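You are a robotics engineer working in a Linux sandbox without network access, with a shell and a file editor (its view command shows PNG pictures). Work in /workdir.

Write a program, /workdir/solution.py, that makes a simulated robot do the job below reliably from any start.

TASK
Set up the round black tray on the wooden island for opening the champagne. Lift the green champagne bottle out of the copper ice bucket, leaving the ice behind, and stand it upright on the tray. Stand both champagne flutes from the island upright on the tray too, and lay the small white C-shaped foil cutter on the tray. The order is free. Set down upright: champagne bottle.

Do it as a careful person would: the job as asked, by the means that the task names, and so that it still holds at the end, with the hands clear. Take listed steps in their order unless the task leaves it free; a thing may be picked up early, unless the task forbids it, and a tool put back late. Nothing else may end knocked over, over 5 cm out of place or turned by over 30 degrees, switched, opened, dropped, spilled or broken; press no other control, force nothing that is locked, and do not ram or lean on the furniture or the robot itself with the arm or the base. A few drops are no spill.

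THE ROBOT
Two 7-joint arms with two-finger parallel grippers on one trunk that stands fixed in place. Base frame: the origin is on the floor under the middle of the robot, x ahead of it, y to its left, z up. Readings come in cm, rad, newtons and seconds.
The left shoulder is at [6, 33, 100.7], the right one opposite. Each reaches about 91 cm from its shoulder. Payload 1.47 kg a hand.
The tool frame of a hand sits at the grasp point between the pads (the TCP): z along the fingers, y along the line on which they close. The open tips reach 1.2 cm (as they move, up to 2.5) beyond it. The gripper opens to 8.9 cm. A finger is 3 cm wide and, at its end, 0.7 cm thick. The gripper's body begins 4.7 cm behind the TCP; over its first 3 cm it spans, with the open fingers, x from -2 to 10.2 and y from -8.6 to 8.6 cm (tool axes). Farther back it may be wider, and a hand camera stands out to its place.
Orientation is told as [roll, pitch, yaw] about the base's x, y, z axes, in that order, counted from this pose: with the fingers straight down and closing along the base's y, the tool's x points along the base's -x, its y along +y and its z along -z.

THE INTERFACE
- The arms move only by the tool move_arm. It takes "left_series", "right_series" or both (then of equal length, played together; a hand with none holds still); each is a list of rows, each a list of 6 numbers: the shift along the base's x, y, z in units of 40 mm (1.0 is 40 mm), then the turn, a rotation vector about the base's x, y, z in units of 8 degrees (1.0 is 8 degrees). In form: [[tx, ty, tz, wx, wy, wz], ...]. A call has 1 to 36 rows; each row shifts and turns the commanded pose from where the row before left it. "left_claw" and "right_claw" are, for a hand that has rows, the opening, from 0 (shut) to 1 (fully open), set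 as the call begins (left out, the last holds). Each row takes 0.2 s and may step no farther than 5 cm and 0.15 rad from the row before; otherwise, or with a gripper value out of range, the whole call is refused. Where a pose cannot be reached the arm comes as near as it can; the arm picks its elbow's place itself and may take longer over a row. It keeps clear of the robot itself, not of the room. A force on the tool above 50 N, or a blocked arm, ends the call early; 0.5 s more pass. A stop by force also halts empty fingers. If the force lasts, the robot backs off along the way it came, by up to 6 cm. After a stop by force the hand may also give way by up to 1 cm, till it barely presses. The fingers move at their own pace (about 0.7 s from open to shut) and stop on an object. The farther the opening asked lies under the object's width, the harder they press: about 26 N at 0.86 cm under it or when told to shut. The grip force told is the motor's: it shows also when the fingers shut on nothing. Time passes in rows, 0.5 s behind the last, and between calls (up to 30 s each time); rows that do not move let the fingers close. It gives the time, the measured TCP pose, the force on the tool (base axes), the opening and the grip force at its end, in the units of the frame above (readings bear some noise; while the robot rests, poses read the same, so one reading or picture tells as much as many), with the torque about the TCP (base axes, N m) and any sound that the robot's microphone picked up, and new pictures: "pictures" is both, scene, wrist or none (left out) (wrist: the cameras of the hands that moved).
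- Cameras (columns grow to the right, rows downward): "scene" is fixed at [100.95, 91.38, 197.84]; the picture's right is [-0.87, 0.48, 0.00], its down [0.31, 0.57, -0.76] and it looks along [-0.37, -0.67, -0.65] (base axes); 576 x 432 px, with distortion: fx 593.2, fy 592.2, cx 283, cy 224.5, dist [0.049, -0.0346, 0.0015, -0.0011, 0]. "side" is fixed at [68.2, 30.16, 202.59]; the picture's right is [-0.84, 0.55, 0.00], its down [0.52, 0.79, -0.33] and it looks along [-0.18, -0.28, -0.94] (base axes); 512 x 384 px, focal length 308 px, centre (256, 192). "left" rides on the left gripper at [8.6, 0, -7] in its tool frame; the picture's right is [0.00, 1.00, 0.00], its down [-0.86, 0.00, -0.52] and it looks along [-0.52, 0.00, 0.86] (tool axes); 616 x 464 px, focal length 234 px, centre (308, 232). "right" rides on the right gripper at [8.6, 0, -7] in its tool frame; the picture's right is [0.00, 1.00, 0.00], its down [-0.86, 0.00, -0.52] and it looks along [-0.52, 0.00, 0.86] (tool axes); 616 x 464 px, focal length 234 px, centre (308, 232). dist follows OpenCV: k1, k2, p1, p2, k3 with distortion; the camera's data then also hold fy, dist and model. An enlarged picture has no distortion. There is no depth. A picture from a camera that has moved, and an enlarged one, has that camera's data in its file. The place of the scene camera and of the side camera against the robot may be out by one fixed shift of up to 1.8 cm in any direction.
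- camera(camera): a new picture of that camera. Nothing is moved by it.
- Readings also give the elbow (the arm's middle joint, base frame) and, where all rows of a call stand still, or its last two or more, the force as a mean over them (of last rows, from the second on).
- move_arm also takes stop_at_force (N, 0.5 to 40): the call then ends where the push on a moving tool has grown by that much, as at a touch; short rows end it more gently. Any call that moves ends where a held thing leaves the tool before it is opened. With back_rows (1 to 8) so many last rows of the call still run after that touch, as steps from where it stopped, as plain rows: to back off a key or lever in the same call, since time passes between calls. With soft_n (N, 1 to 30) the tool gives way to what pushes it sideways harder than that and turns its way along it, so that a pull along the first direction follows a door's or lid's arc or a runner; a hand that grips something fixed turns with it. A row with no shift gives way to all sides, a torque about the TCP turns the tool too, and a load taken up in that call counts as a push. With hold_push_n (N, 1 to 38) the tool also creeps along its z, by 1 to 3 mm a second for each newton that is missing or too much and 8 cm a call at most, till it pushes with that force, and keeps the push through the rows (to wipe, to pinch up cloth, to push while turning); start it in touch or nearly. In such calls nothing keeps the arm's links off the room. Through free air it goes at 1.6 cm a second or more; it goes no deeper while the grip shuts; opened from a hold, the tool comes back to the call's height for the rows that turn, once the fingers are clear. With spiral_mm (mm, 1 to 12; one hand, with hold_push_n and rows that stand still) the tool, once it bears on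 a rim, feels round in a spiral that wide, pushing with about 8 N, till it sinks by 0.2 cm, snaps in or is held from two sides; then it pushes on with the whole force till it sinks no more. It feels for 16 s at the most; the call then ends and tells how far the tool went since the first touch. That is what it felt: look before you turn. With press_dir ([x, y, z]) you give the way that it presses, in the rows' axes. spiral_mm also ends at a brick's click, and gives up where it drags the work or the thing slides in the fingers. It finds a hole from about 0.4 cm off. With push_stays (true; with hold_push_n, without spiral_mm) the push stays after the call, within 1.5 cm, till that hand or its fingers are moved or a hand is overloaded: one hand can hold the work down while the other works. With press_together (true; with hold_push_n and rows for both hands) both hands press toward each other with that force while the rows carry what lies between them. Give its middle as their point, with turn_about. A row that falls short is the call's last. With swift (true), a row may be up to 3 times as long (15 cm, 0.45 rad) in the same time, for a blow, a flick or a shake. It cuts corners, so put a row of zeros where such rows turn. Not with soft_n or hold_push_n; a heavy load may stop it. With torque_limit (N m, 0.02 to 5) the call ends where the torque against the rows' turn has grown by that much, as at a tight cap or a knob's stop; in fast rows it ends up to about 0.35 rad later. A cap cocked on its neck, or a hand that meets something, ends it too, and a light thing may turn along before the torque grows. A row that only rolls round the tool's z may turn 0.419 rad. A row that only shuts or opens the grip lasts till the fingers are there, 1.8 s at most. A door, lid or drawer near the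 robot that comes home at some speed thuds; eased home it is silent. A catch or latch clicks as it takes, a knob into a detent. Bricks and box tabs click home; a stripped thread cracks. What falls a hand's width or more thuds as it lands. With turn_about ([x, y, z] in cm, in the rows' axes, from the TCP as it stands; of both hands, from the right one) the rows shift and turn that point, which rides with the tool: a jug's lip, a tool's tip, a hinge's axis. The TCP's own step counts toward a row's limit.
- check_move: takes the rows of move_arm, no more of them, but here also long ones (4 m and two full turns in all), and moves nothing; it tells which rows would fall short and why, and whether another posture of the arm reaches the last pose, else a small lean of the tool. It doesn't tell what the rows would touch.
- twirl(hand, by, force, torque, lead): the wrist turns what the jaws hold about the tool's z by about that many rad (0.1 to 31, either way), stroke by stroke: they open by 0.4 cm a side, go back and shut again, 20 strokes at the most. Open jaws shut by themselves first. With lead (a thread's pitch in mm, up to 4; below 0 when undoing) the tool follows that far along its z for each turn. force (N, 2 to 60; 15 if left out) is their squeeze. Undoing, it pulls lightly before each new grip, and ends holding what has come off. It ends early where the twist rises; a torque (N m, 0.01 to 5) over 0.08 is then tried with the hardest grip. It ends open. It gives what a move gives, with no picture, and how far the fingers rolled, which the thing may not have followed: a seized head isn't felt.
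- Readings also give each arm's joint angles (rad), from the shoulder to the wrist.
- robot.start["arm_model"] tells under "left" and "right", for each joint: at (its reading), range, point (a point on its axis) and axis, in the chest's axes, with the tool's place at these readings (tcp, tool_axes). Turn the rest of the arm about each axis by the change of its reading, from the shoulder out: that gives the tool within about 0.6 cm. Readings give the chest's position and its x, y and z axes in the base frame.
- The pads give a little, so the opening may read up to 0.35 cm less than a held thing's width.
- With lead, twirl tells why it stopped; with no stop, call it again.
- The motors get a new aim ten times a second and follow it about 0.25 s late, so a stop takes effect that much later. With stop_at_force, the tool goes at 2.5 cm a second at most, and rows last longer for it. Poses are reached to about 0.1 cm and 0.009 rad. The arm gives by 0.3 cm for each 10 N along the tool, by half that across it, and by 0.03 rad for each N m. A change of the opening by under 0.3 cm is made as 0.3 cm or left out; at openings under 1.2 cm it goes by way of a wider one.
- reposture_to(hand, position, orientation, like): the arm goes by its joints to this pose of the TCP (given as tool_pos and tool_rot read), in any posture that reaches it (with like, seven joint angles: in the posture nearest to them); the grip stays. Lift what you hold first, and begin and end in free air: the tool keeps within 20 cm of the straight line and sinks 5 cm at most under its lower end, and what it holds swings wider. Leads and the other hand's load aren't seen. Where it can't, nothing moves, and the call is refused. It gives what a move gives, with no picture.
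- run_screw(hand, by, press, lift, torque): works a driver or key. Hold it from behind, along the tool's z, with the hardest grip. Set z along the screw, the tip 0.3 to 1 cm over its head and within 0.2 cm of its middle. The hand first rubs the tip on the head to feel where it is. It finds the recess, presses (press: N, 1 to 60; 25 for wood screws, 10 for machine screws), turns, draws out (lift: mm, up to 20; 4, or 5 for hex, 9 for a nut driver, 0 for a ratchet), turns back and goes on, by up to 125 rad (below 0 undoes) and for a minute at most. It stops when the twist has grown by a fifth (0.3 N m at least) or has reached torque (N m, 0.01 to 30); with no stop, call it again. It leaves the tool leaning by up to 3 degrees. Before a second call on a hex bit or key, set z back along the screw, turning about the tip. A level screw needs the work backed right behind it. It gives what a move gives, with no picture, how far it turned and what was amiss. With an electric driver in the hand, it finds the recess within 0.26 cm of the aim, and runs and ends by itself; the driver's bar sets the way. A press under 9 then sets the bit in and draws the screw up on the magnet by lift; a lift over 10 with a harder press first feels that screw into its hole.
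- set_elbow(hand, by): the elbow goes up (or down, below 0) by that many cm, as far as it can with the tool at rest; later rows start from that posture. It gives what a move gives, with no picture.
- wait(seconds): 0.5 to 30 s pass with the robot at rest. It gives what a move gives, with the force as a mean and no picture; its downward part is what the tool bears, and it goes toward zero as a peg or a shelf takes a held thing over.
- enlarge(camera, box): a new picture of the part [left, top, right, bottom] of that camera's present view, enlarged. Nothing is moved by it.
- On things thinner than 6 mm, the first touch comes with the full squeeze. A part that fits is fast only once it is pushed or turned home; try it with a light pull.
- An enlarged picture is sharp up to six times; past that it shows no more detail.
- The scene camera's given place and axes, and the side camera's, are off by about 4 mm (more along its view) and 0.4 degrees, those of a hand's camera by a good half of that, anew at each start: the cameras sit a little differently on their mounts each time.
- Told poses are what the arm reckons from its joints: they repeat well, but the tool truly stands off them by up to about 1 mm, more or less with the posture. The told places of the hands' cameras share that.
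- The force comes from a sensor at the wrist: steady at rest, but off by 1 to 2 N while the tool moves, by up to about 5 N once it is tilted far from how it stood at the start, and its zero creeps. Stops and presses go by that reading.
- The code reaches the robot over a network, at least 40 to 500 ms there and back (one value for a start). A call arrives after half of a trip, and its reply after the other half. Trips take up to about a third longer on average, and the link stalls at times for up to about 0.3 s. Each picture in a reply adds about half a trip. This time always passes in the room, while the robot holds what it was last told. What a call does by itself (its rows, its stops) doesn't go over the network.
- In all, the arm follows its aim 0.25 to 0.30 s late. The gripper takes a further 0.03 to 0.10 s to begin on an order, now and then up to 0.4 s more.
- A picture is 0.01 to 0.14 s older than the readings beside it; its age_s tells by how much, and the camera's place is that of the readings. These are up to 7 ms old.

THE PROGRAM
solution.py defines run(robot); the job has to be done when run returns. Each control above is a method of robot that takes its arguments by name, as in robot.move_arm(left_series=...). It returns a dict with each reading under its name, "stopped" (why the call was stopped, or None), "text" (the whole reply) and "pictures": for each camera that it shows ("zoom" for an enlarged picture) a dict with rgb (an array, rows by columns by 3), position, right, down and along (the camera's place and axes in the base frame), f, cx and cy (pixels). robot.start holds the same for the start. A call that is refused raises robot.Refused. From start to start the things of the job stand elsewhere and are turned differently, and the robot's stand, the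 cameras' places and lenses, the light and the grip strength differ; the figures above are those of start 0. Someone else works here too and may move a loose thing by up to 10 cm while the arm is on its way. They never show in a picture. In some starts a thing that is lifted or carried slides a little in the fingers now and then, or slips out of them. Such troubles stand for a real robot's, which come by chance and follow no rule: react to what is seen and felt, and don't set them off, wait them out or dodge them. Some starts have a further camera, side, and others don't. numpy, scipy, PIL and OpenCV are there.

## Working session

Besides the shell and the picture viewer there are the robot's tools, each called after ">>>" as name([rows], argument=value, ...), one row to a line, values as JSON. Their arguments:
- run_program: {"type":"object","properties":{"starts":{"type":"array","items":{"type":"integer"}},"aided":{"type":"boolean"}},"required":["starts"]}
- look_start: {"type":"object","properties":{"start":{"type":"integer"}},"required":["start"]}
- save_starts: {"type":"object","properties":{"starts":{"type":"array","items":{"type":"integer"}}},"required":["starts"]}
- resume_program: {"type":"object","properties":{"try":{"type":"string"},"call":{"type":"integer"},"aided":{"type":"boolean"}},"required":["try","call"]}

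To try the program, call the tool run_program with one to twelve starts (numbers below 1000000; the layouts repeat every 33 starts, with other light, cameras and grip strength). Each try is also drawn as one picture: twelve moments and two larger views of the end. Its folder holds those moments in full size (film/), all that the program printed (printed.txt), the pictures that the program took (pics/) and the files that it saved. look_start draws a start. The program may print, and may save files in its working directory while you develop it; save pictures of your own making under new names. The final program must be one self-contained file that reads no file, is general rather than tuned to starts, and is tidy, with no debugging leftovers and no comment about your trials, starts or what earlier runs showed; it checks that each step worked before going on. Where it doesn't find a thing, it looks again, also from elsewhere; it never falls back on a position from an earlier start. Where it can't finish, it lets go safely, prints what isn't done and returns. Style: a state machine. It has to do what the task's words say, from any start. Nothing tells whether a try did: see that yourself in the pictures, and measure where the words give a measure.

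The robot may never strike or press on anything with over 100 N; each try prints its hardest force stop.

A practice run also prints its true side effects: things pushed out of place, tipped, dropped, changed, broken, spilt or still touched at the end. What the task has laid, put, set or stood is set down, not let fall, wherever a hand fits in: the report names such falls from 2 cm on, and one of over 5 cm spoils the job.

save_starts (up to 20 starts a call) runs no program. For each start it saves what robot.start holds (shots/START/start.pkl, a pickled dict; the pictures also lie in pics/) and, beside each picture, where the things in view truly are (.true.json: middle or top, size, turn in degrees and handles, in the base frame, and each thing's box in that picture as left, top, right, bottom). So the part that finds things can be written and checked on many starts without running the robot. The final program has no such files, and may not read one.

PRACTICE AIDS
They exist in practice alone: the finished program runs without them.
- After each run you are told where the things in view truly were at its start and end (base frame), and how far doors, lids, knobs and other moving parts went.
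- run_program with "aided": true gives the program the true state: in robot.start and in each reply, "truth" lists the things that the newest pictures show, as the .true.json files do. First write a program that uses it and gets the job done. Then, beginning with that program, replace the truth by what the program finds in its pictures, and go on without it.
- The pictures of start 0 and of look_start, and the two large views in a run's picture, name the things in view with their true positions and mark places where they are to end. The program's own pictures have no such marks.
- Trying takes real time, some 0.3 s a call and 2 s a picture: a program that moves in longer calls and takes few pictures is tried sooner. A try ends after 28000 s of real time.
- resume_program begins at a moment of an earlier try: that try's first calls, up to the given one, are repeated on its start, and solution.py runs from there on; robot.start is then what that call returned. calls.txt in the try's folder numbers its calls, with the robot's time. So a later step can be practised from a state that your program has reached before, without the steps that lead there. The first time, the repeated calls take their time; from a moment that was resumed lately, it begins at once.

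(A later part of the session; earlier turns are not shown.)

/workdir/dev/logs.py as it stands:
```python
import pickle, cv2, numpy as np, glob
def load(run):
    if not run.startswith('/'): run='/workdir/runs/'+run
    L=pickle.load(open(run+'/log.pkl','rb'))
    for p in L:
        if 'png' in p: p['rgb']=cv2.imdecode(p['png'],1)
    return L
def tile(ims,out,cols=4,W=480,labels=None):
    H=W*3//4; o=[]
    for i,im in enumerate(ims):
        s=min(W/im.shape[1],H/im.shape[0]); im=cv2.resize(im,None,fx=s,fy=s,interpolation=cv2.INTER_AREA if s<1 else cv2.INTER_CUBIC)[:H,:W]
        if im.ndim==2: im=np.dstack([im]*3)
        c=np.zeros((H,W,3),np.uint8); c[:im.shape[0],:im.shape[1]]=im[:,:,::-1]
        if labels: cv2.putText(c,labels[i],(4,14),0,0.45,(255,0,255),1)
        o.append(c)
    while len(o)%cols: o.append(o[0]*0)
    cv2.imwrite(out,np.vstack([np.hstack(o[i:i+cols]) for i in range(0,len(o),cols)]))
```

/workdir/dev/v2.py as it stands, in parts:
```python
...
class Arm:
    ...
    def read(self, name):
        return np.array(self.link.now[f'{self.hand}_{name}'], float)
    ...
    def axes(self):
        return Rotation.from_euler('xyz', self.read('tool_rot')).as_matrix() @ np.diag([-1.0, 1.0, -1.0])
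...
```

```bash
cd /workdir; cat > dev/see1.py <<'E'
import cv2
import numpy as np
from scipy import ndimage
from scipy.spatial.transform import Rotation

def unit(v):
    return v / np.maximum(np.linalg.norm(v, axis=-1, keepdims=True), 1e-9)

def blurred(image, sigma):
    return cv2.GaussianBlur(image, (0, 0), sigma)

def flank(profile, heights, weight=1.0):
    radius = lambda h: np.interp(h, *np.transpose(profile))
    return [(h, radius(h), (radius(h + 0.1) - radius(h - 0.1)) / 0.2, np.nan, side, weight) for h in heights for side in (1, -1)]

def ring(height, radius, angles, weight=1.0):
    return [(height, radius, 0.0, np.radians(a), side, weight) for a in angles for side in (1, -1)]

FLUTE_PROFILE = [(13.0, 0.4), (15.0, 3.1), (28.5, 2.65)]
FLUTE_MARKS = np.array(flank(FLUTE_PROFILE, np.arange(16.5, 28, 1.4)) + flank(FLUTE_PROFILE, [13.7, 14.3], 0.7)
                       + ring(28.5, 2.65, range(9, 180, 18)) + ring(15.8, 3.08, (15, 45, 75), 0.5)
                       + ring(0.1, 3.7, range(15, 150, 30), 0.4), np.float32)
BOTTLE_PROFILE = [(8, 4.35), (12, 4.2), (14, 4.1), (17, 3.3), (19, 2.5), (20, 2.2), (22, 1.8), (24, 1.57), (27, 1.55), (28.3, 1.9), (31, 1.8), (32, 1.55)]
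BOTTLE_MARKS = np.array(flank(BOTTLE_PROFILE, np.arange(17, 27)) + flank(BOTTLE_PROFILE, (8, 10, 12, 14, 29, 30, 31, 31.8), 0.7)
                        + ring(16.35, 3.25, (12, 36, 60)) + ring(17.7, 2.9, (12, 36, 60)) + ring(32.3, 1.55, (110, 138, 166), 0.7), np.float32)
BOTTLE_GREEN = np.array([m for h, r in ((9, 4.3), (11, 4.3), (13, 4.1), (15, 3.7)) for m in ring(h, r, (15, 45))], np.float32)
TRAY_MARKS = np.array(ring(2.4, 17.5, range(85, 180, 10)) + ring(0.0, 16.9, range(5, 70, 10), 0.6), np.float32)

class View:
    def __init__(self, picture, tcp, axes, gap):
        self.position = np.array(picture['position'], np.float32)
        lens = np.array([[picture['f'], 0, picture['cx']], [0, picture['f'], picture['cy']], [0, 0, 1.0]])
        self.matrix = (lens @ [picture['right'], picture['down'], picture['along']]).astype(np.float32)
        self.focal = picture['f']
        self.tone = np.log(picture['rgb'].astype(np.float32) + 25)
        self.free = np.zeros(self.tone.shape[:2], np.float32)
        self.free[3:-3, 3:-3] = 1
        self.hide_gripper(tcp, axes, gap)
        smooth = blurred(self.tone, 0.7)
        gx, gy = cv2.Sobel(smooth, -1, 1, 0, scale=0.125), cv2.Sobel(smooth, -1, 0, 1, scale=0.125)
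        tensor = blurred(np.stack([(gx * gx - gy * gy).sum(2), (2 * gx * gy).sum(2), (gx * gx + gy * gy).sum(2)], -1), 0.8)
        floor = FLOOR * np.median(tensor[..., 2]) + EPS + LOCAL * blurred(tensor[..., 2], 4.0)
        red, green, blue = smooth.transpose(2, 0, 1)
        self.layers = {'edges': tensor[..., :2] / (tensor[..., 2] + floor)[..., None], 'wood': 2 * red - blue,
                       'green': np.clip(10 * (green - np.maximum(red, blue)), 0, 1), 'white': blue}

    def hide_gripper(self, tcp, axes, gap):
        half, tip = gap / 2, 2.6 - 1.3 * (gap / 8.9) ** 2
        pad = [(x, half + y, tip + z) for x in (-1.6, 1.6) for y, z in ((0, 0), (0.8, 0), (0, -4.5), (1.7, -4.5))]
        link = [(x, half + y, tip + z) for x in (-1.9, 1.9) for y, z in ((0, -4), (1.7, -4.6), (3.5, -7.8), (-1.5, -7.8))]
        body = [(x, y, z) for x in (0.0, 3.6) for y in (0.0, 4.2) for z in (-4.7, -7.5)]
        for part in (pad, link, body):
            for side in (1, -1):
                pixels = self.project(tcp + (np.array(part) * [1, side, 1]) @ axes.T)[0]
                cv2.fillConvexPoly(self.free, cv2.convexHull(pixels.astype(np.int32)), 0)
        self.free = cv2.erode(self.free, np.ones((5, 5)))

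    def project(self, points):
        rays = (np.asarray(points, np.float32) - self.position) @ self.matrix.T
        depth = np.maximum(rays[..., 2], 0.01)
        return np.clip(rays[..., :2] / depth[..., None], -9999, 9999), depth

    def sample(self, layer, pixels, blur=0):
        if (layer, blur) not in self.layers:
            image = self.free if layer == 'free' else self.layers[layer]
            self.layers[layer, blur] = blurred(image, blur) if blur else image
        return cv2.remap(self.layers[layer, blur], np.ascontiguousarray(pixels), None, cv2.INTER_LINEAR)

    def blur_for(self, places, step):
        distance = np.linalg.norm(places.mean(0) + [0, 0, 20] - self.position)
        return float(np.clip(np.round(0.8 * step * self.focal / distance) / 2, 0.5, 5.0))

    def trace(self, places, marks):
        height, radius, slope, angle, side, weight = marks.T
        offset = self.position - places
        distance = np.maximum(np.hypot(offset[:, :1], offset[:, 1:2]), 1e-3)
        ex, ey = offset[:, :1] / distance, offset[:, 1:2] / distance
        grazing = (radius + slope * (offset[:, 2:] - height)) / distance
        on_ring = np.isfinite(angle)
        cos = np.where(on_ring, np.cos(np.nan_to_num(angle)), np.clip(grazing, -1, 1))
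        sin = side * np.sqrt(1 - cos * cos)
        rx, ry = cos * ex - sin * ey, cos * ey + sin * ex
        pixels, depth = self.project(places[:, None] + np.stack([radius * rx, radius * ry, height + 0 * rx], -1))
        tangents = np.stack([np.where(on_ring, -ry, slope * rx), np.where(on_ring, rx, slope * ry), ~on_ring + 0 * rx], -1) @ self.matrix.T
        seen = np.where(depth < 12, depth > 3, self.sample('free', pixels)) * (on_ring | (np.abs(grazing) < 1))
        return pixels, tangents[..., :2] - pixels * tangents[..., 2:], seen * (weight / weight.sum())

    def outline(self, places, marks, step):
        pixels, tangents, weights = self.trace(places, marks)
        tx, ty = tangents.transpose(2, 0, 1)
        field = self.sample('edges', pixels, self.blur_for(places, step))
        agreement = -(field[..., 0] * (tx * tx - ty * ty) + field[..., 1] * 2 * tx * ty) / (tx * tx + ty * ty + 1e-9)
        return ((agreement - A0) * weights).sum(1)

    def flute(self, places, step):
        return self.outline(places, FLUTE_MARKS, step)

    def green(self, places, step):
        pixels, _, weights = self.trace(places, BOTTLE_GREEN)
        return (self.sample('green', pixels, 2.0) * weights).sum(1)

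    def bottle(self, places, step):
        return self.outline(places, BOTTLE_MARKS, step) + 0.15 * self.green(places, step)

    def tray(self, places, step):
        band = np.float32([0, max(0.7 * step, 0.35), 0, 0, 0, 0])
        inner, outer = self.trace(places, TRAY_MARKS - band), self.trace(places, TRAY_MARKS + band)
        contrast = self.sample('wood', outer[0]) - self.sample('wood', inner[0])
        return (np.tanh(contrast / 1.2) * np.minimum(inner[2], outer[2])).sum(1)
FLOOR, EPS, LOCAL, A0 = 2.0, 1e-4, 0.3, 0.1

def survey(views, feature, centre, reach, step):
    ticks = [c + step * np.arange(-int(r / step + 0.5), int(r / step + 0.5) + 1) for c, r in zip(centre, reach)]
    grid = np.stack(np.meshgrid(*ticks, indexing='ij'), -1).astype(np.float32)
    chunks = np.array_split(grid.reshape(-1, 3), grid.size // 12000 + 1)
    scores = sum(np.concatenate([getattr(view, feature)(chunk, step) for chunk in chunks]) for view in views)
    return grid, scores.reshape(grid.shape[:3])

def refine(views, feature, centre, reach, step, finest=0.08):
    while True:
        grid, scores = survey(views, feature, centre, reach, step)
        centre, score = grid.reshape(-1, 3)[scores.argmax()].astype(float), float(scores.max())
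        if step <= finest:
            return centre, score
        reach, step = np.minimum(reach, 1.3 * step), step / 2.4

def peaks(views, feature, centre, reach, step, count, apart=5.0):
    grid, scores = survey(views, feature, centre, reach, step)
    found = []
    for _ in range(count):
        place = grid.reshape(-1, 3)[scores.argmax()]
        found.append(refine(views, feature, place, (step, step, min(reach[2], step)), step / 2))
        scores[np.linalg.norm(grid[..., :2] - place[:2], axis=-1) < apart] = -9
    return sorted(found, key=lambda f: -f[1])

def mk(p):
    n = p['now']; h = p['cam']
    return View(p, np.array(n[h + '_tool_pos']), Rotation.from_euler('xyz', n[h + '_tool_rot']).as_matrix() @ np.diag([-1., 1, -1]), n[h + '_finger_gap'])
def truth(L,name):
    out=[]
    for p in L:
        for t in p.get('truth') or []:
            if t['name']==name:
                q=np.array(t['centre'][:2]+t['foot_top_z'][:1])
                if all(np.linalg.norm(q-o)>2 for o in out): out.append(q)
    return out
E
cat > dev/ev1.py <<'E'
import sys,time; sys.path.insert(0,'/workdir/dev')
from logs import *
from see1 import *
import see1
np.set_printoptions(precision=2,suppress=True,linewidth=200)
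for r in sorted(glob.glob('/workdir/runs/00[789]_*')):
    L=load(r); P=[p for p in L if p['tag'] in('survey','survey2') and p['cam'] in('left','right')]
    V=[mk(p) for p in P]; t0=time.time()
    tr,s=refine(V,'tray',(62,0,88),(40,45,14),2.0); t1=time.time()
    T=truth(P,'round tray')[0]
    o='%-12s tray %s %.2f'%(r[14:],tr-T,s/len(V))
    g,sg=refine(V,'green',(62,0,tr[2]+5),(44,64,6),2.0,2.0)
    b,sb=refine(V,'bottle',g,(4,4,6),0.6); t2=time.time()
    B=truth(P,'champagne bottle')[0]
    o+=' | g %s %.2f b %s %.2f'%(np.round(g-B),sg/len(V),b-B,sb/len(V))
    F=truth(P,'champagne flute')
    fs=peaks(V,'flute',(64,0,tr[2]),(42,60,0),0.6,4); t3=time.time()
    for f,s in fs:
        d=min((f-x for x in F),key=np.linalg.norm)
        o+=' | %s %.2f'%(d[:2] if np.linalg.norm(d)<2 else 'X%s'%np.round(f[:2]),s)
    print(o,'t %.1f %.1f %.1f'%(t1-t0,t2-t1,t3-t2))
E
python3 dev/ev1.py
```

```text
007_start12  tray [ 0.12  0.23 -0.69] 0.48 | g [ 1. -2. -1.] 0.38 b [ 0.35 -0.65 -0.25] 0.21 | [0.47 0.52] 1.35 | [0.92 0.4 ] 0.93 | X[47. -3.] 0.39 | X[42. -6.] 0.35 t 0.4 0.2 0.3
007_start23  tray [-0.51  0.06  0.  ] 0.42 | g [ 1.  3. -2.] 0.01 b [-0.69  3.99 -7.99] 0.03 | [-0.35  0.17] 1.22 | [-0.32  0.07] 0.66 | X[ 41. -32.] 0.22 | X[27. 14.] 0.19 t 0.4 0.2 0.3
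008_start11  tray [-0.37  0.06 -0.34] 0.50 | g [-1. -5. -4.] 0.22 b [ 0.04 -2.16 -1.09] 0.16 | [0.03 0.05] 1.47 | [0.  0.2] 0.74 | X[ 44. -55.] 0.30 | X[ 38. -56.] 0.25 t 0.4 0.2 0.3
008_start23  tray [-0.37  0.14  0.06] 0.46 | g [  1.  -7. -10.] 0.22 b [  1.4   -9.18 -10.83] 0.12 | [-0.4   0.07] 1.15 | [-0.25 -0.03] 0.70 | X[ 31. -46.] 0.27 | X[ 36. -17.] 0.25 t 0.4 0.2 0.3
008_start4   tray [-0.17  0.43 -0.49] 0.48 | g [ 1. -1. -0.] 0.59 b [ 0.71 -0.4  -0.73] 0.32 | [0.27 0.47] 1.25 | [0.1  0.55] 1.19 | X[ 52. -36.] 0.32 | X[44.  5.] 0.26 t 0.4 0.2 0.3
009_start1   tray [0.02 0.49 0.35] 0.47 | g [ 1. -1. -2.] 0.48 b [ 0.94 -0.09 -0.26] 0.30 | [0.12 0.05] 1.10 | [0.17 0.17] 0.99 | X[49.  9.] 0.30 | X[43. -4.] 0.26 t 0.4 0.2 0.3
009_start10  tray [ 0.29  0.31 -0.98] 0.48 | g [ 2. -4. -5.] 0.24 b [ 0.36 -0.41 -0.93] 0.22 | [0.63 0.65] 1.22 | [1.2  0.45] 0.90 | X[35. 20.] 0.34 | X[ 35. -19.] 0.30 t 0.4 0.2 0.3
009_start13  tray [ 0.49 -0.23 -0.69] 0.46 | g [0. 0. 1.] 0.66 b [-0.    0.15  1.5 ] 0.37 | [0.75 0.75] 1.35 | [0.35 0.37] 1.19 | X[ 57. -40.] 0.44 | X[46.  3.] 0.32 t 0.4 0.2 0.3
009_start16  tray [ 0.25  0.2  -0.14] 0.42 | g [ 1. -1. -0.] 0.57 b [ 0.84 -0.69 -0.63] 0.32 | [0.47 0.6 ] 1.55 | [1.37 0.65] 0.92 | X[ 58. -32.] 0.31 | X[98. 38.] 0.28 t 0.4 0.2 0.3
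009_start2   tray [ 0.04  0.08 -0.35] 0.48 | g [ 1. -1. -0.] 0.57 b [ 0.76 -0.8  -0.7 ] 0.33 | [0.38 0.53] 1.33 | [0.52 0.43] 1.02 | X[49.  8.] 0.30 | X[43. -5.] 0.25 t 0.4 0.2 0.3
009_start27  tray [ 0.17 -0.11 -0.14] 0.51 | g [ 1.  0. -0.] 0.66 b [ 0.26  0.04 -0.16] 0.36 | [0.3  0.35] 1.52 | [0.73 0.35] 1.36 | X[49. 11.] 0.36 | X[ 51. -39.] 0.36 t 0.4 0.2 0.3
009_start28  tray [ 0.    0.37 -0.75] 0.46 | g [-0.  0.  1.] 0.29 b [ 0.69 -0.54 -1.02] 0.22 | [0.25 0.42] 1.10 | [0.68 0.58] 0.89 | X[ 35. -15.] 0.40 | X[35. 22.] 0.32 t 0.4 0.2 0.3
009_start3   tray [ 0.32  0.25 -0.69] 0.49 | g [ 3. -2. -3.] 0.49 b [ 1.12 -1.13 -1.16] 0.30 | [0.6  0.35] 1.29 | [0.42 0.35] 1.28 | X[81. 32.] 0.38 | X[49. -1.] 0.37 t 0.4 0.2 0.3
009_start30  tray [ 0.35 -0.37 -0.77] 0.40 | g [-0.  0.  1.] 0.51 b [ 0.5  -0.64  0.48] 0.34 | [0.98 0.33] 0.92 | [1.4  0.02] 0.69 | X[46. -2.] 0.40 | X[ 70. -32.] 0.34 t 0.4 0.2 0.4
009_start31  tray [ 0.63  0.31 -0.63] 0.42 | g [-0.  0.  1.] 0.55 b [ 1.75 -0.89 -1.33] 0.28 | [1.2  0.57] 1.00 | X[89. 35.] 0.84 | X[ 55. -47.] 0.28 | X[ 65. -37.] 0.27 t 0.4 0.2 0.4
009_start5   tray [-0.25 -0.08 -0.4 ] 0.49 | g [ 1.  0. -0.] 0.42 b [ 1.   -0.89 -0.92] 0.26 | [0.25 0.23] 1.21 | [ 0.25 -0.  ] 1.14 | X[49. -1.] 0.31 | X[43. -7.] 0.27 t 0.4 0.2 0.4
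009_start7   tray [ 0.4   0.06 -1.44] 0.46 | g [-0. -1.  1.] 0.47 b [ 0.04 -0.09 -0.33] 0.26 | [0.6 0.6] 1.03 | X[79. 32.] 0.80 | X[ 35. -12.] 0.42 | X[41. -1.] 0.38 t 0.4 0.2 0.4
```

```bash
cd /workdir; cat > dev/ev2.py <<'E'
import sys,time; sys.path.insert(0,'/workdir/dev')
from logs import *
from see1 import *
import see1
np.set_printoptions(precision=2,suppress=True,linewidth=200)
D=[]
for r in sorted(glob.glob('/workdir/runs/00[789]_*')):
    L=load(r); P=[p for p in L if p['tag'] in('survey','survey2') and p['cam'] in('left','right')]
    V=[mk(p) for p in P]
    D.append((V,truth(P,'round tray')[0],truth(P,'champagne flute')))
E=[]
for V,T,F in D:
    for f in F:
        p,s=refine(V,'flute',f,(1,1,1.5),0.3); E.append(p-f)
print('flute',np.mean(E,0),np.std(E,0),np.abs(E).max(0))
for r0,r1,w,lo,hi in [(17.5,16.9,.6,85,70),(17.5,16.6,.6,85,70),(17.5,16.3,.6,85,70),(17.5,16.0,.6,85,70),(17.5,16.3,.01,65,70),(17.4,16.3,.01,65,70),(17.4,16.3,.6,65,50)]:
    see1.TRAY_MARKS=np.array(ring(2.4, r0, range(lo, 180, 10)) + ring(0.0, r1, range(5, hi, 10), w), np.float32)
    E=[];S=[]
    for V,T,F in D:
        p,s=refine(V,'tray',T,(2,2,3),0.5); E.append(p-T);S.append(s/4)
    print(r0,r1,w,lo,hi,np.mean(E,0),np.std(E,0),np.abs(E).max(0),np.mean(S).round(3))
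V,T,F=D[12]
ims=[]
for v in V[:2]:
    im=(np.exp(v.tone)-25).clip(0,255).astype(np.uint8)
    c=v.project(T)[0].astype(int); im=cv2.resize(im[c[1]-66:c[1]+66,c[0]-80:c[0]+80],None,fx=5,fy=5,interpolation=cv2.INTER_CUBIC)
    for (h,r),col in zip([(2.4,17.5),(0,16.5)],[(0,255,0),(0,255,255)]):
        a=np.radians(np.arange(0,360,5)); px=v.project(T+np.c_[r*np.cos(a),r*np.sin(a),h+0*a])[0]
        for q in px: cv2.circle(im,tuple(((q-c+[80,66])*5+2).astype(int)),1,col,-1)
    ims.append(im)
tile(ims,'/tmp/v/a.png',2,800)
E
python3 dev/ev2.py
```

```text
flute [0.12 0.23 0.14] [0.38 0.23 0.42] [0.77 0.83 1.  ]
17.5 16.9 0.6 85 70 [ 0.08  0.13 -0.46] [0.33 0.22 0.41] [0.66 0.5  1.38] 0.464
17.5 16.6 0.6 85 70 [ 0.08  0.13 -0.47] [0.34 0.22 0.41] [0.71 0.5  1.36] 0.441
17.5 16.3 0.6 85 70 [ 0.04  0.14 -0.45] [0.33 0.27 0.4 ] [0.71 0.5  1.29] 0.413
17.5 16.0 0.6 85 70 [ 0.09  0.18 -0.46] [0.35 0.32 0.44] [0.71 0.59 1.41] 0.399
17.5 16.3 0.01 65 70 [ 0.1   0.14 -0.46] [0.34 0.23 0.42] [0.71 0.5  1.38] 0.546
17.4 16.3 0.01 65 70 [ 0.1   0.15 -0.32] [0.34 0.22 0.42] [0.78 0.5  1.22] 0.55
17.4 16.3 0.6 65 50 [ 0.08  0.16 -0.32] [0.35 0.22 0.41] [0.84 0.5  1.21] 0.452
```

View /tmp/v/a.png

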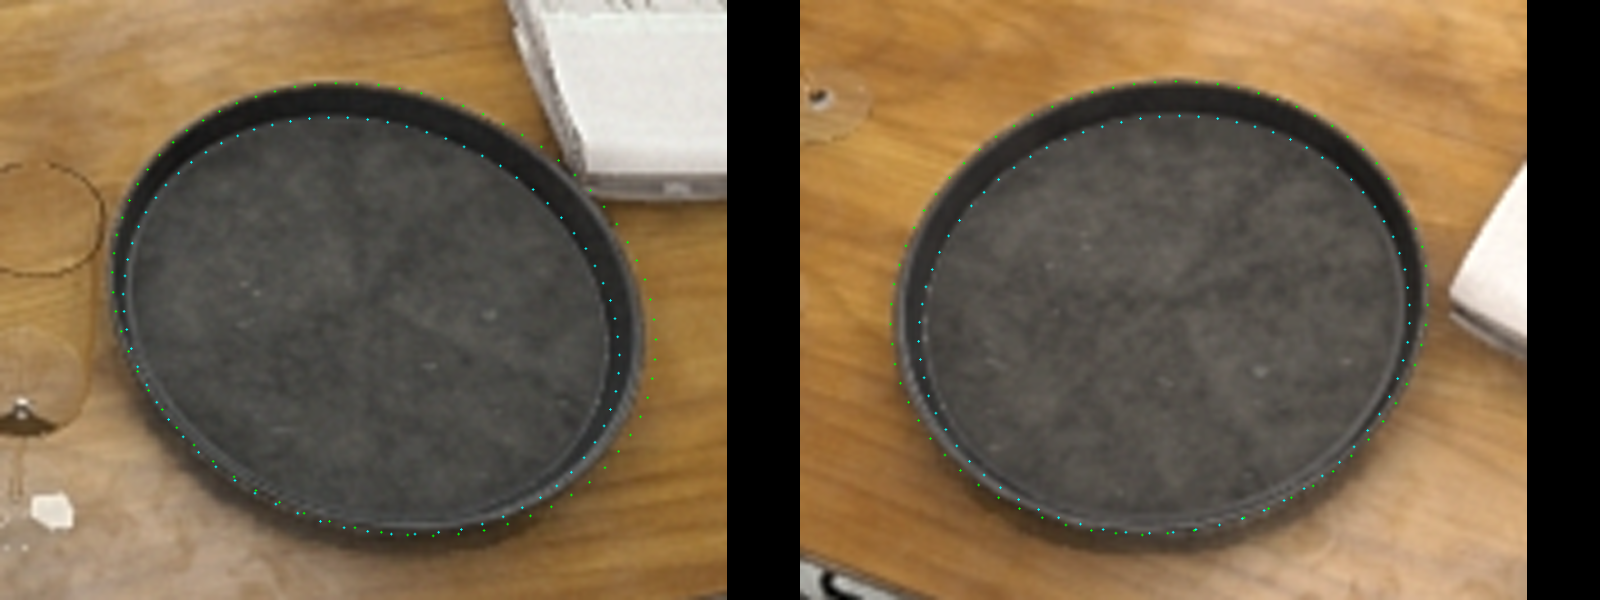

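```bash
cd /workdir; python3 - <<'E'
s=open('dev/see1.py').read()
s=s.replace("TRAY_MARKS = np.array(ring(2.4, 17.5, range(85, 180, 10)) + ring(0.0, 16.9, range(5, 70, 10), 0.6), np.float32)",
'''TRAY_MARKS = np.array(ring(2.4, 17.2, range(65, 180, 10)), np.float32)
CUTTER_WALL = [(-2.55, 0, 0.55), (-2.15, 1.0, 0.55), (-1.45, 1.8, 0.5), (-0.5, 2.3, 0.45), (0.45, 2.45, 0.4), (1.5, 2.25, 0.3), (2.1, 2.2, 0.2)]
CUTTER_RADIUS = 2.4
CUTTER_RINGS = np.array(ring(0.8, 2.35, range(11, 180, 22)) + ring(0.8, 3.9, range(11, 180, 22)) + ring(0.8, 0.6, (45, 135)), np.float32)

def cutter_pattern():
    points = np.mgrid[-4:4.1:0.45, -4.05:4.1:0.45].reshape(2, -1).T
    points = points[np.linalg.norm(points, axis=1) < 4.0]
    wall = np.stack([np.interp(np.linspace(0, 6, 40), range(7), column) for column in np.transpose(CUTTER_WALL)], -1)
    inside = (wall[:, 2] - np.hypot(points[:, :1] - wall[:, 0], np.abs(points[:, 1:]) - wall[:, 1])).max(1)
    return np.float32(np.c_[points, np.clip(inside / 0.4 + 0.5, 0, 1)])
CUTTER_PATTERN = cutter_pattern()''')
s=s.replace('''FLOOR, EPS''','''
    def white_ring(self, places, step):
        pixels, _, weights = self.trace(places, CUTTER_RINGS)
        white = self.sample('white', pixels, 0.8)
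        radius = CUTTER_RINGS[:, 1]
        ground = np.maximum(white[:, radius > 3].mean(1), white[:, radius < 1].mean(1))
        return np.tanh(2 * (white[:, (radius > 1) & (radius < 3)] - ground[:, None])).mean(1) * weights.sum(1) ** 4

    def cutter(self, places, step):
        x, y, shade = CUTTER_PATTERN.T
        cos, sin = np.cos(places[:, 3:] / CUTTER_RADIUS), np.sin(places[:, 3:] / CUTTER_RADIUS)
        pixels = self.project(places[:, None, :3] + np.stack([cos * x - sin * y, sin * x + cos * y, CZ + 0 * sin * x], -1))[0]
        seen = self.sample('free', pixels) + 1e-6
        mean = lambda values: (seen * values).sum(1, keepdims=True) / seen.sum(1, keepdims=True)
        white = self.sample('white', pixels, 0.8)
        white, shade = white - mean(white), shade - mean(shade)
        return (mean(white * shade) / np.sqrt((mean(white ** 2) + 0.01) * (mean(shade ** 2) + 0.005)))[:, 0] * np.minimum(1.4 * seen.mean(1), 1)
CZ = 0.9
FLOOR, EPS''')
s=s.replace('''    chunks = np.array_split(grid.reshape(-1, 3), grid.size // 12000 + 1)''','''    chunks = np.array_split(grid.reshape(-1, len(centre)), grid.size // 12000 + 1)''')
s=s.replace("scores.reshape(grid.shape[:3])","scores.reshape(grid.shape[:-1])").replace("centre, score = grid.reshape(-1, 3)[","centre, score = grid.reshape(-1, len(centre))[")
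s+='''
def cutter_truth(p):
    for t in p.get('truth') or []:
        if t['name']=='foil cutter':
            a=np.radians(t['yaw']); d=lambda a:np.array([np.cos(a),np.sin(a)])
            return np.r_[t['centre'][:2]+1.3*d(a-np.pi/2)+0.5*d(a),t['foot_top_z'][0],a]
def find_cutter(V,centre,reach,count=6):
    out=[]
    grid,sc=survey(V,'white_ring',centre,reach,0.6)
    for _ in range(count):
        p=grid.reshape(-1,3)[sc.argmax()]; s0=sc.max()
        sc[np.linalg.norm(grid[...,:2]-p[:2],axis=-1)<3]=-9
        q,s=refine(V,'cutter',np.r_[p,0],(1.2,1.2,0,np.pi*CUTTER_RADIUS),0.6)
        out.append((np.r_[q[:3],q[3]/CUTTER_RADIUS],s,s0))
    return sorted(out,key=lambda o:-o[1])
'''
open('dev/see1.py','w').write(s)
E
cat > dev/ev3.py <<'E'
import sys,time; sys.path.insert(0,'/workdir/dev')
from logs import *
from see1 import *
np.set_printoptions(precision=2,suppress=True,linewidth=200)
w=lambda a:(a+np.pi)%(2*np.pi)-np.pi
def err(q,c): d=q-c; d[3]=w(d[3]); return d[[0,1,3]]
for r in sorted(glob.glob('/workdir/runs/00[789]_*')):
    L=load(r); P=[p for p in L if p['tag'] in('survey','survey2') and p['cam'] in('left','right')]
    V=[mk(p) for p in P]; t0=time.time()
    tr,s=refine(V,'tray',(62,0,88),(40,45,14),2.0); t1=time.time()
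    C=[c for c in map(cutter_truth,P) if c is not None][0]
    f=find_cutter(V,(60,0,tr[2]),(42,60,0)); t2=time.time()
    far=[x for x in f if np.linalg.norm(x[0][:2]-f[0][0][:2])>3]
    o='%-11s z%5.2f %s %.2f (%.2f) nx %.2f (%.2f) t%.1f'%(r[14:],tr[2]-88,err(f[0][0],C),f[0][1],f[0][2],far[0][1],max(x[2] for x in far),t2-t1)
    for p in L:
        if p['tag'] in('cutter standoff','cutter around','cutter placed') and p['cam']=='left':
            C=cutter_truth(p)
            if C is None: o+=' |none'; continue
            f=find_cutter([mk(p)],C[:3]+[0,0,tr[2]-88],(12,12,0),3)
            e=err(f[0][0],C); az=np.arctan2(p['along'][1],p['along'][0])
            o+=' |%s %.1f %.1f %.2f %.2f'%(p['tag'][7],e[0]*np.cos(az)+e[1]*np.sin(az),-e[0]*np.sin(az)+e[1]*np.cos(az),e[2],f[0][1])
    print(o)
E
python3 dev/ev3.py
```

```text
007_start12 z-0.29 [ 0.02  0.08 -0.  ] 2.88 (2.47) nx 1.10 (0.58) t0.5 |s 0.0 -0.2 0.03 0.86 |a 0.1 -0.2 -0.02 0.78 |p -0.1 -0.1 -0.03 0.87
007_start23 z 0.61 [ 43.83 -40.94  -1.65] 1.44 (0.47) nx 1.31 (0.54) t0.5 |s -0.4 0.1 -0.00 0.86 |a -0.5 -0.0 0.10 0.73 |s -9.8 2.1 0.82 0.45 |a -0.6 0.5 -0.74 0.60 |s -0.3 0.2 -0.02 0.85 |a -0.5 0.2 -0.08 0.80
008_start11 z 0.14 [ 41.01 -47.58   1.76] 1.40 (0.42) nx 1.37 (0.59) t0.5 |s 0.0 -0.3 0.01 0.88 |a -10.4 1.3 -1.58 0.26 |a -2.8 -14.7 -0.41 0.39 |p 0.0 -0.3 -0.06 0.87
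008_start23 z 0.61 [ 43.52 -40.74  -1.64] 1.42 (0.50) nx 1.17 (0.68) t0.5 |s -0.4 0.2 -0.05 0.88 |a -3.5 3.2 -2.90 0.39 |a -8.5 1.4 1.33 0.43 |p -0.4 0.2 -0.01 0.86
008_start4  z-0.06 [-0.13  0.37  0.01] 2.34 (1.97) nx 0.97 (0.60) t0.5 |s 0.1 -0.3 -0.01 0.82 |a -6.8 10.2 1.65 0.46 |a 0.1 6.7 -0.84 0.43 |p 0.1 -0.2 0.02 0.83
009_start1  z 0.77 [ 0.36  0.46 -0.03] 2.98 (2.04) nx 1.25 (0.75) t0.5 |s -0.6 -0.2 0.03 0.90 |a -3.2 11.6 3.01 0.44 |a -0.8 -0.1 0.08 0.67 |p -0.6 -0.1 0.04 0.87
009_start10 z-0.48 [ 0.53  0.2  -0.02] 3.12 (2.37) nx 1.27 (0.76) t0.5 |s -0.2 -0.3 -0.01 0.85 |a -0.1 -0.3 0.02 0.83 |a -7.7 -2.1 0.74 0.45 |p -0.1 -0.2 -0.03 0.85
009_start13 z-0.29 [ 0.57 -0.19  0.02] 2.70 (2.06) nx 1.28 (0.72) t0.5 |s -0.2 0.1 0.01 0.80 |a -0.0 0.2 0.01 0.71 |a 6.2 11.3 -2.58 0.48 |p -0.1 0.1 -0.01 0.79
009_start16 z 0.23 [ 0.43 -0.03 -0.02] 1.98 (1.63) nx 0.98 (0.50) t0.5 |s -0.7 -0.2 -0.06 0.79 |a -8.3 7.8 0.03 0.38 |a -6.5 10.3 0.71 0.37 |p -0.7 -0.3 0.04 0.84
009_start2  z 0.08 [ 0.32 -0.22 -0.01] 2.05 (1.67) nx 0.98 (0.59) t0.5 |s -0.4 -0.2 0.04 0.74 |a -0.4 -0.3 0.06 0.77 |a -2.5 3.7 -2.77 0.46 |p -0.3 -0.2 0.02 0.86
009_start27 z 0.29 [ 0.14 -0.14 -0.  ] 3.03 (2.53) nx 1.35 (0.64) t0.5 |s -0.2 -0.0 -0.00 0.86 |a -9.4 -3.0 2.05 0.42 |a -8.7 -2.9 2.27 0.40 |p -0.2 -0.0 0.02 0.85
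009_start28 z-0.29 [ 0.05  0.37 -0.02] 3.17 (2.76) nx 1.43 (0.76) t0.5 |s 0.4 -0.3 -0.04 0.84 |a -10.4 -1.8 1.81 0.36 |a 0.6 12.8 1.54 0.42 |p 0.4 -0.4 -0.05 0.84
009_start3  z-0.20 [0.5  0.44 0.  ] 3.10 (2.49) nx 1.41 (0.80) t0.5 |s 0.2 -0.3 0.02 0.88 |a -10.3 -1.9 -1.83 0.38 |a -9.8 -2.3 -1.91 0.41 |p 0.1 -0.3 -0.06 0.79
009_start30 z-0.49 [ 0.24 -0.41 -0.01] 2.73 (2.51) nx 1.27 (0.61) t0.5 |s -0.3 0.1 0.01 0.82 |a -0.3 0.1 -0.00 0.77 |a -8.8 -1.9 -0.75 0.40 |p -0.4 0.0 -0.01 0.82
009_start31 z-0.35 [0.62 0.16 0.  ] 2.92 (2.31) nx 1.32 (0.75) t0.5 |s -0.5 -0.3 0.02 0.82 |a -0.4 -0.2 0.04 0.75 |a -0.1 10.9 0.54 0.48 |p -0.4 -0.3 -0.02 0.82
009_start5  z 0.00 [ 0.05 -0.2  -0.01] 2.45 (2.14) nx 1.07 (0.64) t0.5 |s -0.2 0.1 0.01 0.88 |a -8.4 11.1 -2.15 0.34 |a -8.4 11.0 -2.14 0.32 |s -0.0 -0.1 0.00 0.88 |a 0.9 -9.4 -1.45 0.45 |a -8.7 -0.8 2.07 0.39 |p -0.1 -0.0 0.01 0.85
009_start7  z-1.04 [0.28 0.78 0.02] 2.15 (1.60) nx 1.20 (0.55) t0.5 |s 1.2 -0.8 -0.03 0.64 |a -10.6 5.8 -1.79 0.39 |a -10.1 0.8 -1.76 0.33 |p 0.9 -0.8 0.01 0.70
```

```bash
cd /workdir; cat > dev/ev4.py <<'E'
import sys,time; sys.path.insert(0,'/workdir/dev')
from logs import *
from see1 import *
from collections import defaultdict
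np.set_printoptions(precision=2,suppress=True,linewidth=200)
rng=np.random.default_rng(0)
R=defaultdict(list); bad=[]
for r in sorted(glob.glob('/workdir/runs/00[789]_*')):
    L=load(r)
    for i,p in enumerate(L):
        if p['cam'] not in('left','right') or not p.get('truth'): continue
        v=mk(p); T=defaultdict(list)
        for t in p['truth']:
            if t.get('tilt')==0: T[t['name']].append(np.array(t['centre'][:2]+t['foot_top_z'][:1]))
        tcp=np.array(p['now'][p['cam']+'_tool_pos'])
        for name,feat,step in (('champagne flute','flute',0.5),('champagne bottle','bottle',0.5),('round tray','tray',1.0)):
            for q in T[name]:
                d=np.linalg.norm(q[:2]-tcp[:2]); 
                cls='hand' if d<2 and feat!='tray' else 'near' if d<11 and feat!='tray' else 'mid' if d<35 else 'far'
                c=q+rng.normal(size=3)*[0.5,0.5,0.35]
                f=peaks([v],feat,c,(12,12,0),step,5,3.0)
                good=[x for x in f if np.linalg.norm(x[0][:2]-q[:2])<2]
                false=[x for x in f if all(np.linalg.norm(x[0][:2]-o[:2])>3 for o in T[name])]
                loc,sl=refine([v],feat,c,(1.5,1.5,1.0),0.3)
                R[feat,cls].append((good[0][1] if good else -1,false[0][1] if false else 0,sl,*(loc-q)))
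                if false and false[0][1]>{'flute':0.25,'bottle':0.25,'tray':0.4}[feat]: bad.append((r[14:],i,p['tag'],p['cam'],feat,false[0][0]-q,round(false[0][1],2),round(sl,2)))
for k in sorted(R):
    a=np.array(R[k]); ok=a[:,2]>0.25
    print(k,len(a),'missed',(a[:,0]<0).sum(),'true pct',np.percentile(a[:,2],[0,2,10,50]),'false pct',np.percentile(a[:,1],[50,90,99,100]),'err',a[ok,3:].mean(0),a[ok,3:].std(0),np.abs(a[ok,3:]).max(0))
for b in bad[:25]: print(b)
print(len(bad))
E
time python3 dev/ev4.py
```

```text
('bottle', 'far') 295 missed 204 true pct [-0.05 -0.05 -0.03  0.  ] false pct [0.01 0.21 0.43 0.51] err [ 0.94 -0.9  -0.22] [0.61 1.05 0.74] [2.09 2.71 1.49]
('bottle', 'hand') 48 missed 3 true pct [0.03 0.04 0.15 0.19] false pct [0.08 0.14 0.16 0.16] err [ 0.3  -0.05 -0.03] [0.06 0.01 0.15] [0.36 0.07 0.17]
('bottle', 'mid') 315 missed 116 true pct [-0.04 -0.03 -0.01  0.22] false pct [0.12 0.18 0.25 0.38] err [ 0.55 -0.31 -0.54] [0.74 0.74 0.81] [2.33 1.8  2.02]
('bottle', 'near') 40 missed 0 true pct [0.22 0.25 0.28 0.62] false pct [0.14 0.19 0.23 0.24] err [ 0.6  -0.01 -0.35] [0.42 0.33 0.52] [1.28 0.71 1.87]
('flute', 'far') 713 missed 317 true pct [-0.06 -0.05 -0.02  0.03] false pct [0.03 0.17 0.24 0.3 ] err [0.02 0.09 0.22] [0.47 0.36 0.49] [1.65 0.96 1.65]
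('flute', 'hand') 151 missed 0 true pct [0.25 0.28 0.3  0.33] false pct [0.1  0.15 0.2  0.22] err [0.07 0.15 0.06] [0.18 0.18 0.28] [0.65 0.57 1.44]
('flute', 'mid') 490 missed 222 true pct [-0.06 -0.04 -0.01  0.02] false pct [0.02 0.17 0.24 0.28] err [-0.03  0.17  0.29] [0.3  0.28 0.41] [1.36 1.41 1.42]
('flute', 'near') 87 missed 0 true pct [0.28 0.34 0.38 0.52] false pct [0.15 0.23 0.29 0.31] err [0.06 0.13 0.24] [0.19 0.2  0.35] [0.62 0.59 1.33]
('tray', 'far') 379 missed 41 true pct [0.   0.   0.02 0.4 ] false pct [0.07 0.13 0.18 0.24] err [-0.11  0.14  0.25] [0.5  0.57 0.56] [1.5  2.25 1.76]
('tray', 'mid') 404 missed 93 true pct [0.   0.   0.01 0.21] false pct [0.08 0.14 0.2  0.22] err [-0.01  0.13  0.12] [0.49 0.54 0.56] [1.62 2.39 1.57]
('007_start23', 19, 'flute standoff', 'left', 'bottle', array([ 0.79, -3.24,  0.44]), 0.37, 0.62)
('007_start23', 22, 'flute lift', 'left', 'bottle', array([ 0.86, -4.55, -0.47]), 0.38, 0.58)
('007_start23', 59, 'final', 'left', 'bottle', array([-0.09, -3.04,  0.07]), 0.4, 0.65)
('008_start11', 22, 'flute lift', 'left', 'bottle', array([ 0.82, -3.17, -0.59]), 0.44, 0.44)
('008_start11', 26, 'flute lost', 'left', 'bottle', array([ 1.49, -4.41, -0.27]), 0.35, 0.56)
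('008_start11', 30, 'flute lift', 'left', 'bottle', array([ 0.89, -3.07, -0.57]), 0.41, 0.42)
('008_start11', 55, 'final', 'left', 'bottle', array([ 0.62, -4.37, -0.06]), 0.34, 0.55)
('008_start23', 42, 'cutter tray', 'right', 'flute', array([-12.45, -10.61,  -0.12]), 0.25, 0.32)
('008_start23', 47, 'final', 'left', 'flute', array([-12.18,  -4.51,  -0.28]), 0.27, 0.36)
('008_start23', 47, 'final', 'left', 'bottle', array([ 0.51, -4.23, -0.71]), 0.42, 0.6)
('008_start23', 48, 'final', 'right', 'flute', array([-12.31,  -9.88,   0.7 ]), 0.25, 0.33)
('008_start4', 8, 'survey2', 'left', 'flute', array([-4.32, -6.74, -0.39]), 0.31, 0.48)
('008_start4', 14, 'bottle tray', 'left', 'flute', array([-4.29, -7.35,  0.15]), 0.29, 0.49)
('009_start1', 8, 'survey2', 'left', 'flute', array([-4.19, -0.98, -0.17]), 0.26, 0.57)
('009_start1', 47, 'final', 'left', 'bottle', array([ 1.96, -2.36,  0.94]), 0.26, 0.59)
('009_start10', 18, 'bottle placed', 'right', 'flute', array([ 3.14,  2.67, -0.71]), 0.3, 0.34)
('009_start13', 4, 'survey', 'left', 'bottle', array([ 2.15, -5.43,  0.25]), 0.27, 0.44)
('009_start13', 35, 'flute down', 'left', 'bottle', array([-0.36, -3.25,  0.04]), 0.25, 0.37)
('009_start13', 47, 'final', 'left', 'flute', array([-12.16, -10.37,  -0.09]), 0.29, 0.4)
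('009_start13', 47, 'final', 'left', 'bottle', array([ 2.95, -2.3 , -0.31]), 0.43, 0.68)
('009_start16', 55, 'final', 'left', 'flute', array([-12.1 ,  -9.19,  -0.28]), 0.27, 0.45)
('009_start16', 55, 'final', 'left', 'bottle', array([ 3.1 , -2.96,  0.09]), 0.38, 0.54)
('009_start2', 47, 'final', 'left', 'bottle', array([ 2.52, -3.38, -0.24]), 0.33, 0.64)
('009_start27', 4, 'survey', 'left', 'bottle', array([ 1.07, -3.03,  0.07]), 0.33, 0.32)
('009_start27', 55, 'final', 'left', 'bottle', array([ 2.11, -2.23,  0.37]), 0.36, 0.67)
36
real	1m23.501s
user	1m25.781s
sys	0m0.912s
```

```bash
cd /workdir; cat > dev/ev5.py <<'E'
import sys,time; sys.path.insert(0,'/workdir/dev')
from logs import *
from see1 import *
np.set_printoptions(precision=2,suppress=True,linewidth=200)
ims=[]
for r in ['009_start1','009_start13','008_start23']:
    L=load(r)
    for tag in ('bottle standoff','bottle around'):
        p=[p for p in L if p['tag']==tag][0]; v=mk(p); q=truth([p],'champagne bottle')[0]
        loc,s=refine([v],'bottle',q,(1.5,1.5,1.5),0.3); print(loc-q,s)
        im=cv2.resize(p['rgb'][80:400,190:430],None,fx=3,fy=3,interpolation=cv2.INTER_CUBIC)
        for pl,col in((q,(0,255,0)),(loc,(255,0,255))):
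            px,_,w=v.trace(np.float32([pl]),BOTTLE_MARKS)
            for a,b in zip(px[0],w[0]): cv2.circle(im,tuple(((a-[190,80])*3+1).astype(int)),3,col,-1 if b>0 else 1)
        ims.append(im)
cv2.imwrite('/tmp/v/a.png',cv2.resize(np.vstack([np.hstack(ims[0::2]),np.hstack(ims[1::2])]),None,fx=.7,fy=.7,interpolation=cv2.INTER_AREA)[:,:,::-1])
E
python3 dev/ev5.py
```

```text
[0.95 0.12 0.  ] 0.6848293542861938
[-0.    0.23  0.35] 0.22679485380649567
[ 1.78 -0.48 -0.88] 0.6276412606239319
[ 0.65  0.   -0.25] 0.2780897319316864
[ 0.48 -0.37  0.  ] 0.629848837852478
[-0.02  0.37  0.25] 0.22088183462619781
```

View /tmp/v/a.png

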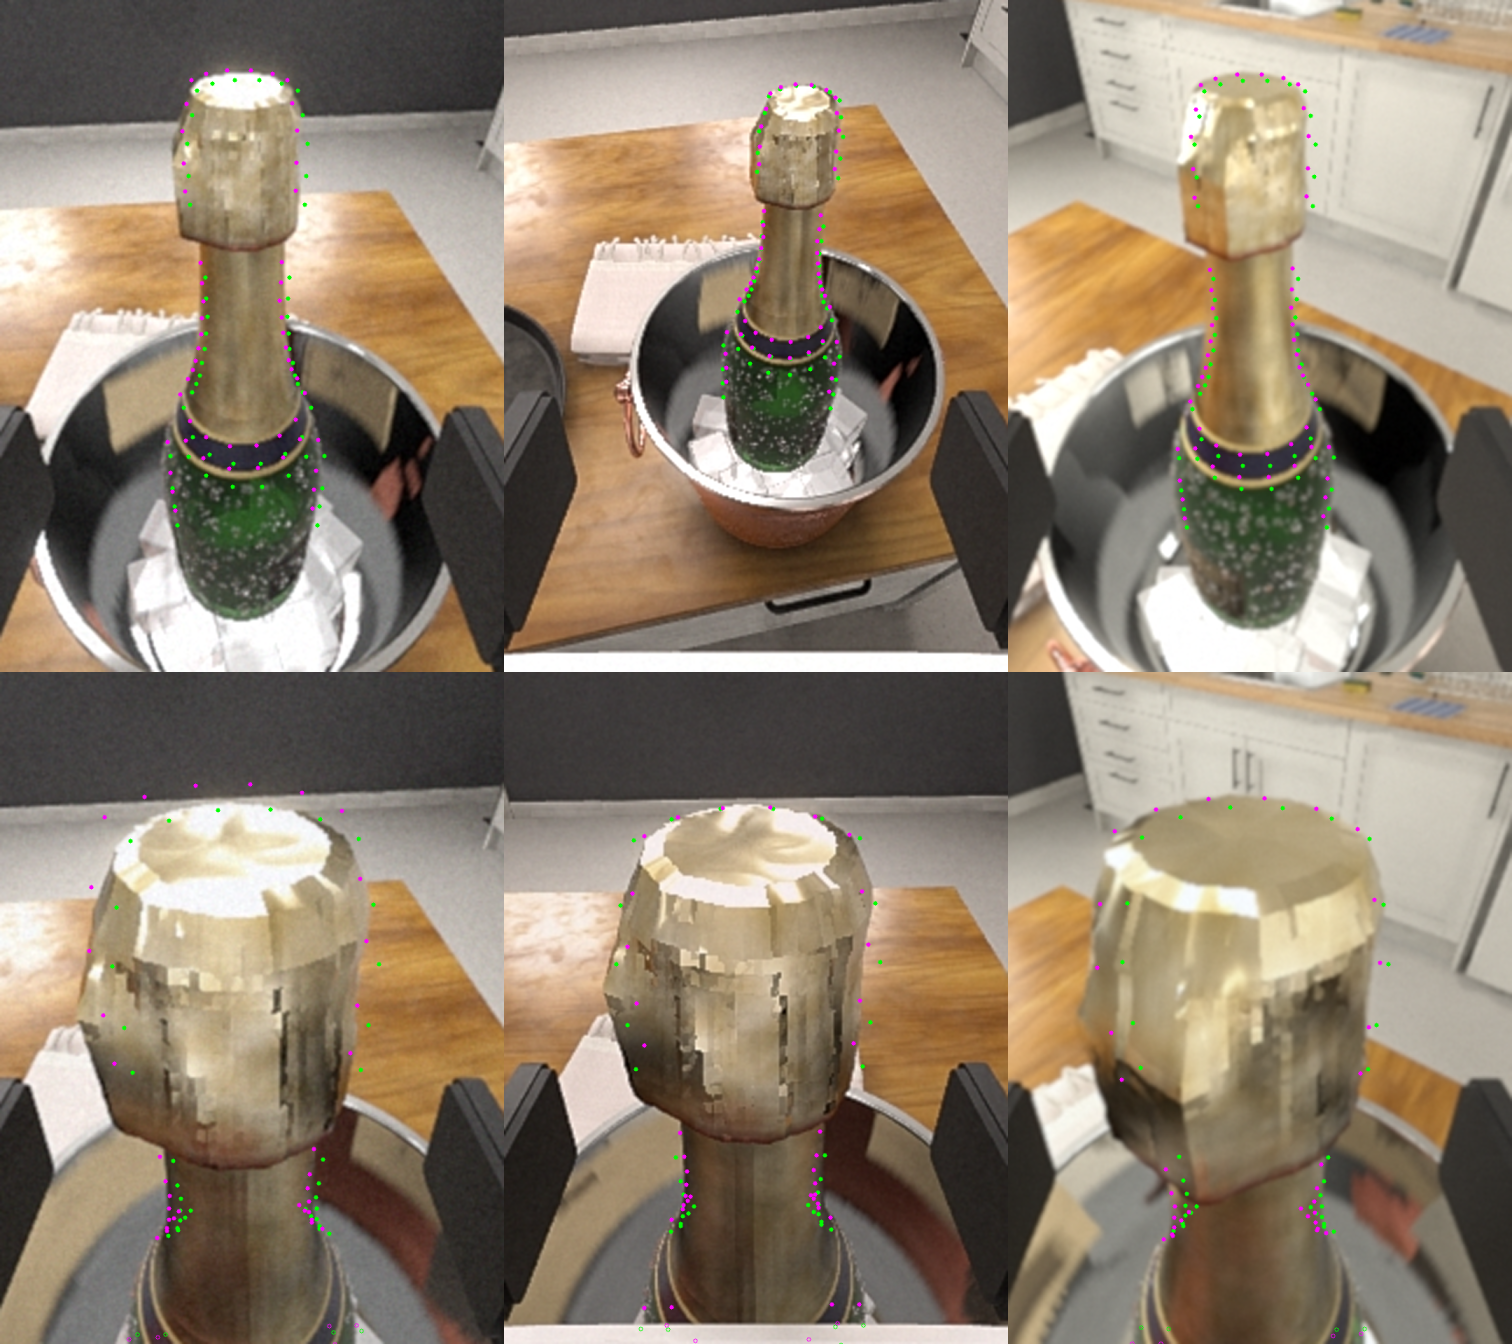

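```bash
cd /workdir; cat > dev/learn3.py <<'E'
import sys,time; sys.path.insert(0,'/workdir/dev')
from logs import *
from see1 import *
import see1
np.set_printoptions(precision=2,suppress=True,linewidth=200)
D=[]
for r in sorted(glob.glob('/workdir/runs/00[789]_*')):
    for p in load(r):
        if p['cam'] not in('left','right') or p['tag'] in('bottle grip','bottle lift','bottle carry','bottle down','bottle around'): continue
        q=[t for t in p.get('truth') or [] if t['name']=='champagne bottle' and t['tilt']==0]
        if not q: continue
        q=np.array(q[0]['centre'][:2]+q[0]['foot_top_z'][:1]); d=np.linalg.norm(q+[0,0,25]-p['position'])
        if d>42: continue
        v=mk(p)
        if v.trace(np.float32([q]),BOTTLE_MARKS)[2].sum()<0.95: continue
        v.sample('edges',np.zeros((1,1,2),np.float32),0.5); del v.tone; del v.layers['wood'], v.layers['white']
        # sideways shift only
        e=np.cross([0,0,1],q-v.position); e/=np.linalg.norm(e)
        c=np.float32(q+np.arange(-8,9)[:,None]*0.08*e); q2=c[v.outline(c,BOTTLE_MARKS,0.05).argmax()]
        D.append((v,q,q2,p['tag']))
print(len(D))
def resp(m): return np.mean([v.outline(q2[None],np.float32(m),0.05)[0] for v,q,q2,t in D])+0.1
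r_at=lambda h:np.interp(h,*np.transpose(BOTTLE_PROFILE))
for h in [4,8,10,12,13,14,15,16,17,18,19,20,21,22,23,24,25,26,27,28.6,29.5,30.3,31,31.6]:
    m=np.array(flank(BOTTLE_PROFILE,[h])); drs=np.arange(-8,9)*.05
    s=[resp(m+[0,d,0,0,0,0]) for d in drs]; print(h,'r %.2f (%.2f)'%(r_at(h)+drs[np.argmax(s)],max(s)),end=' | ')
print()
for name,hs,rf,an in [('collar',np.arange(15.6,19.6,.2),lambda h:r_at(h),(12,36)),('hood',np.arange(27.2,29.2,.2),lambda h:1.85,(12,36)),('top',np.arange(31.6,33,.15),lambda h:1.5,(140,166)),('topn',np.arange(31.6,33,.15),lambda h:1.4,(14,40))]:
    print(name,' '.join('%.1f:%.2f'%(h,resp(ring(h,rf(h),an))) for h in hs))
E
python3 dev/learn3.py
```

```text
62
4 r 4.45 (0.67) | 8 r 4.40 (0.67) | 10 r 4.33 (0.64) | 12 r 4.20 (0.62) | 13 r 4.15 (0.59) | 14 r 4.20 (0.54) | 15 r 4.03 (0.54) | 16 r 3.42 (0.59) | 17 r 3.35 (0.50) | 18 r 2.95 (0.46) | 19 r 2.55 (0.54) | 20 r 2.25 (0.60) | 21 r 2.05 (0.60) | 22 r 1.90 (0.62) | 23 r 1.69 (0.58) | 24 r 1.57 (0.53) | 25 r 1.51 (0.51) | 26 r 1.51 (0.59) | 27 r 1.50 (0.41) | 28.6 r 1.94 (0.40) | 29.5 r 1.86 (0.33) | 30.3 r 1.73 (0.51) | 31 r 1.70 (0.43) | 31.6 r 1.65 (0.44) | 
collar 15.6:-0.00 15.8:0.01 16.0:0.05 16.2:0.15 16.4:0.31 16.6:0.51 16.8:0.67 17.0:0.74 17.2:0.77 17.4:0.70 17.6:0.51 17.8:0.32 18.0:0.27 18.2:0.41 18.4:0.64 18.6:0.75 18.8:0.65 19.0:0.40 19.2:0.20 19.4:0.08 19.6:0.03
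hood 27.2:-0.24 27.4:-0.20 27.6:-0.10 27.8:0.12 28.0:0.31 28.2:0.39 28.4:0.32 28.6:0.21 28.8:0.08 29.0:0.05
top 31.6:0.05 31.8:0.08 31.9:0.22 32.0:0.42 32.2:0.52 32.3:0.41 32.5:0.29 32.6:0.20 32.8:0.14 32.9:0.12
topn 31.6:0.11 31.8:0.03 31.9:0.05 32.0:0.17 32.2:0.32 32.3:0.33 32.5:0.29 32.6:0.22 32.8:0.19 32.9:0.18
```

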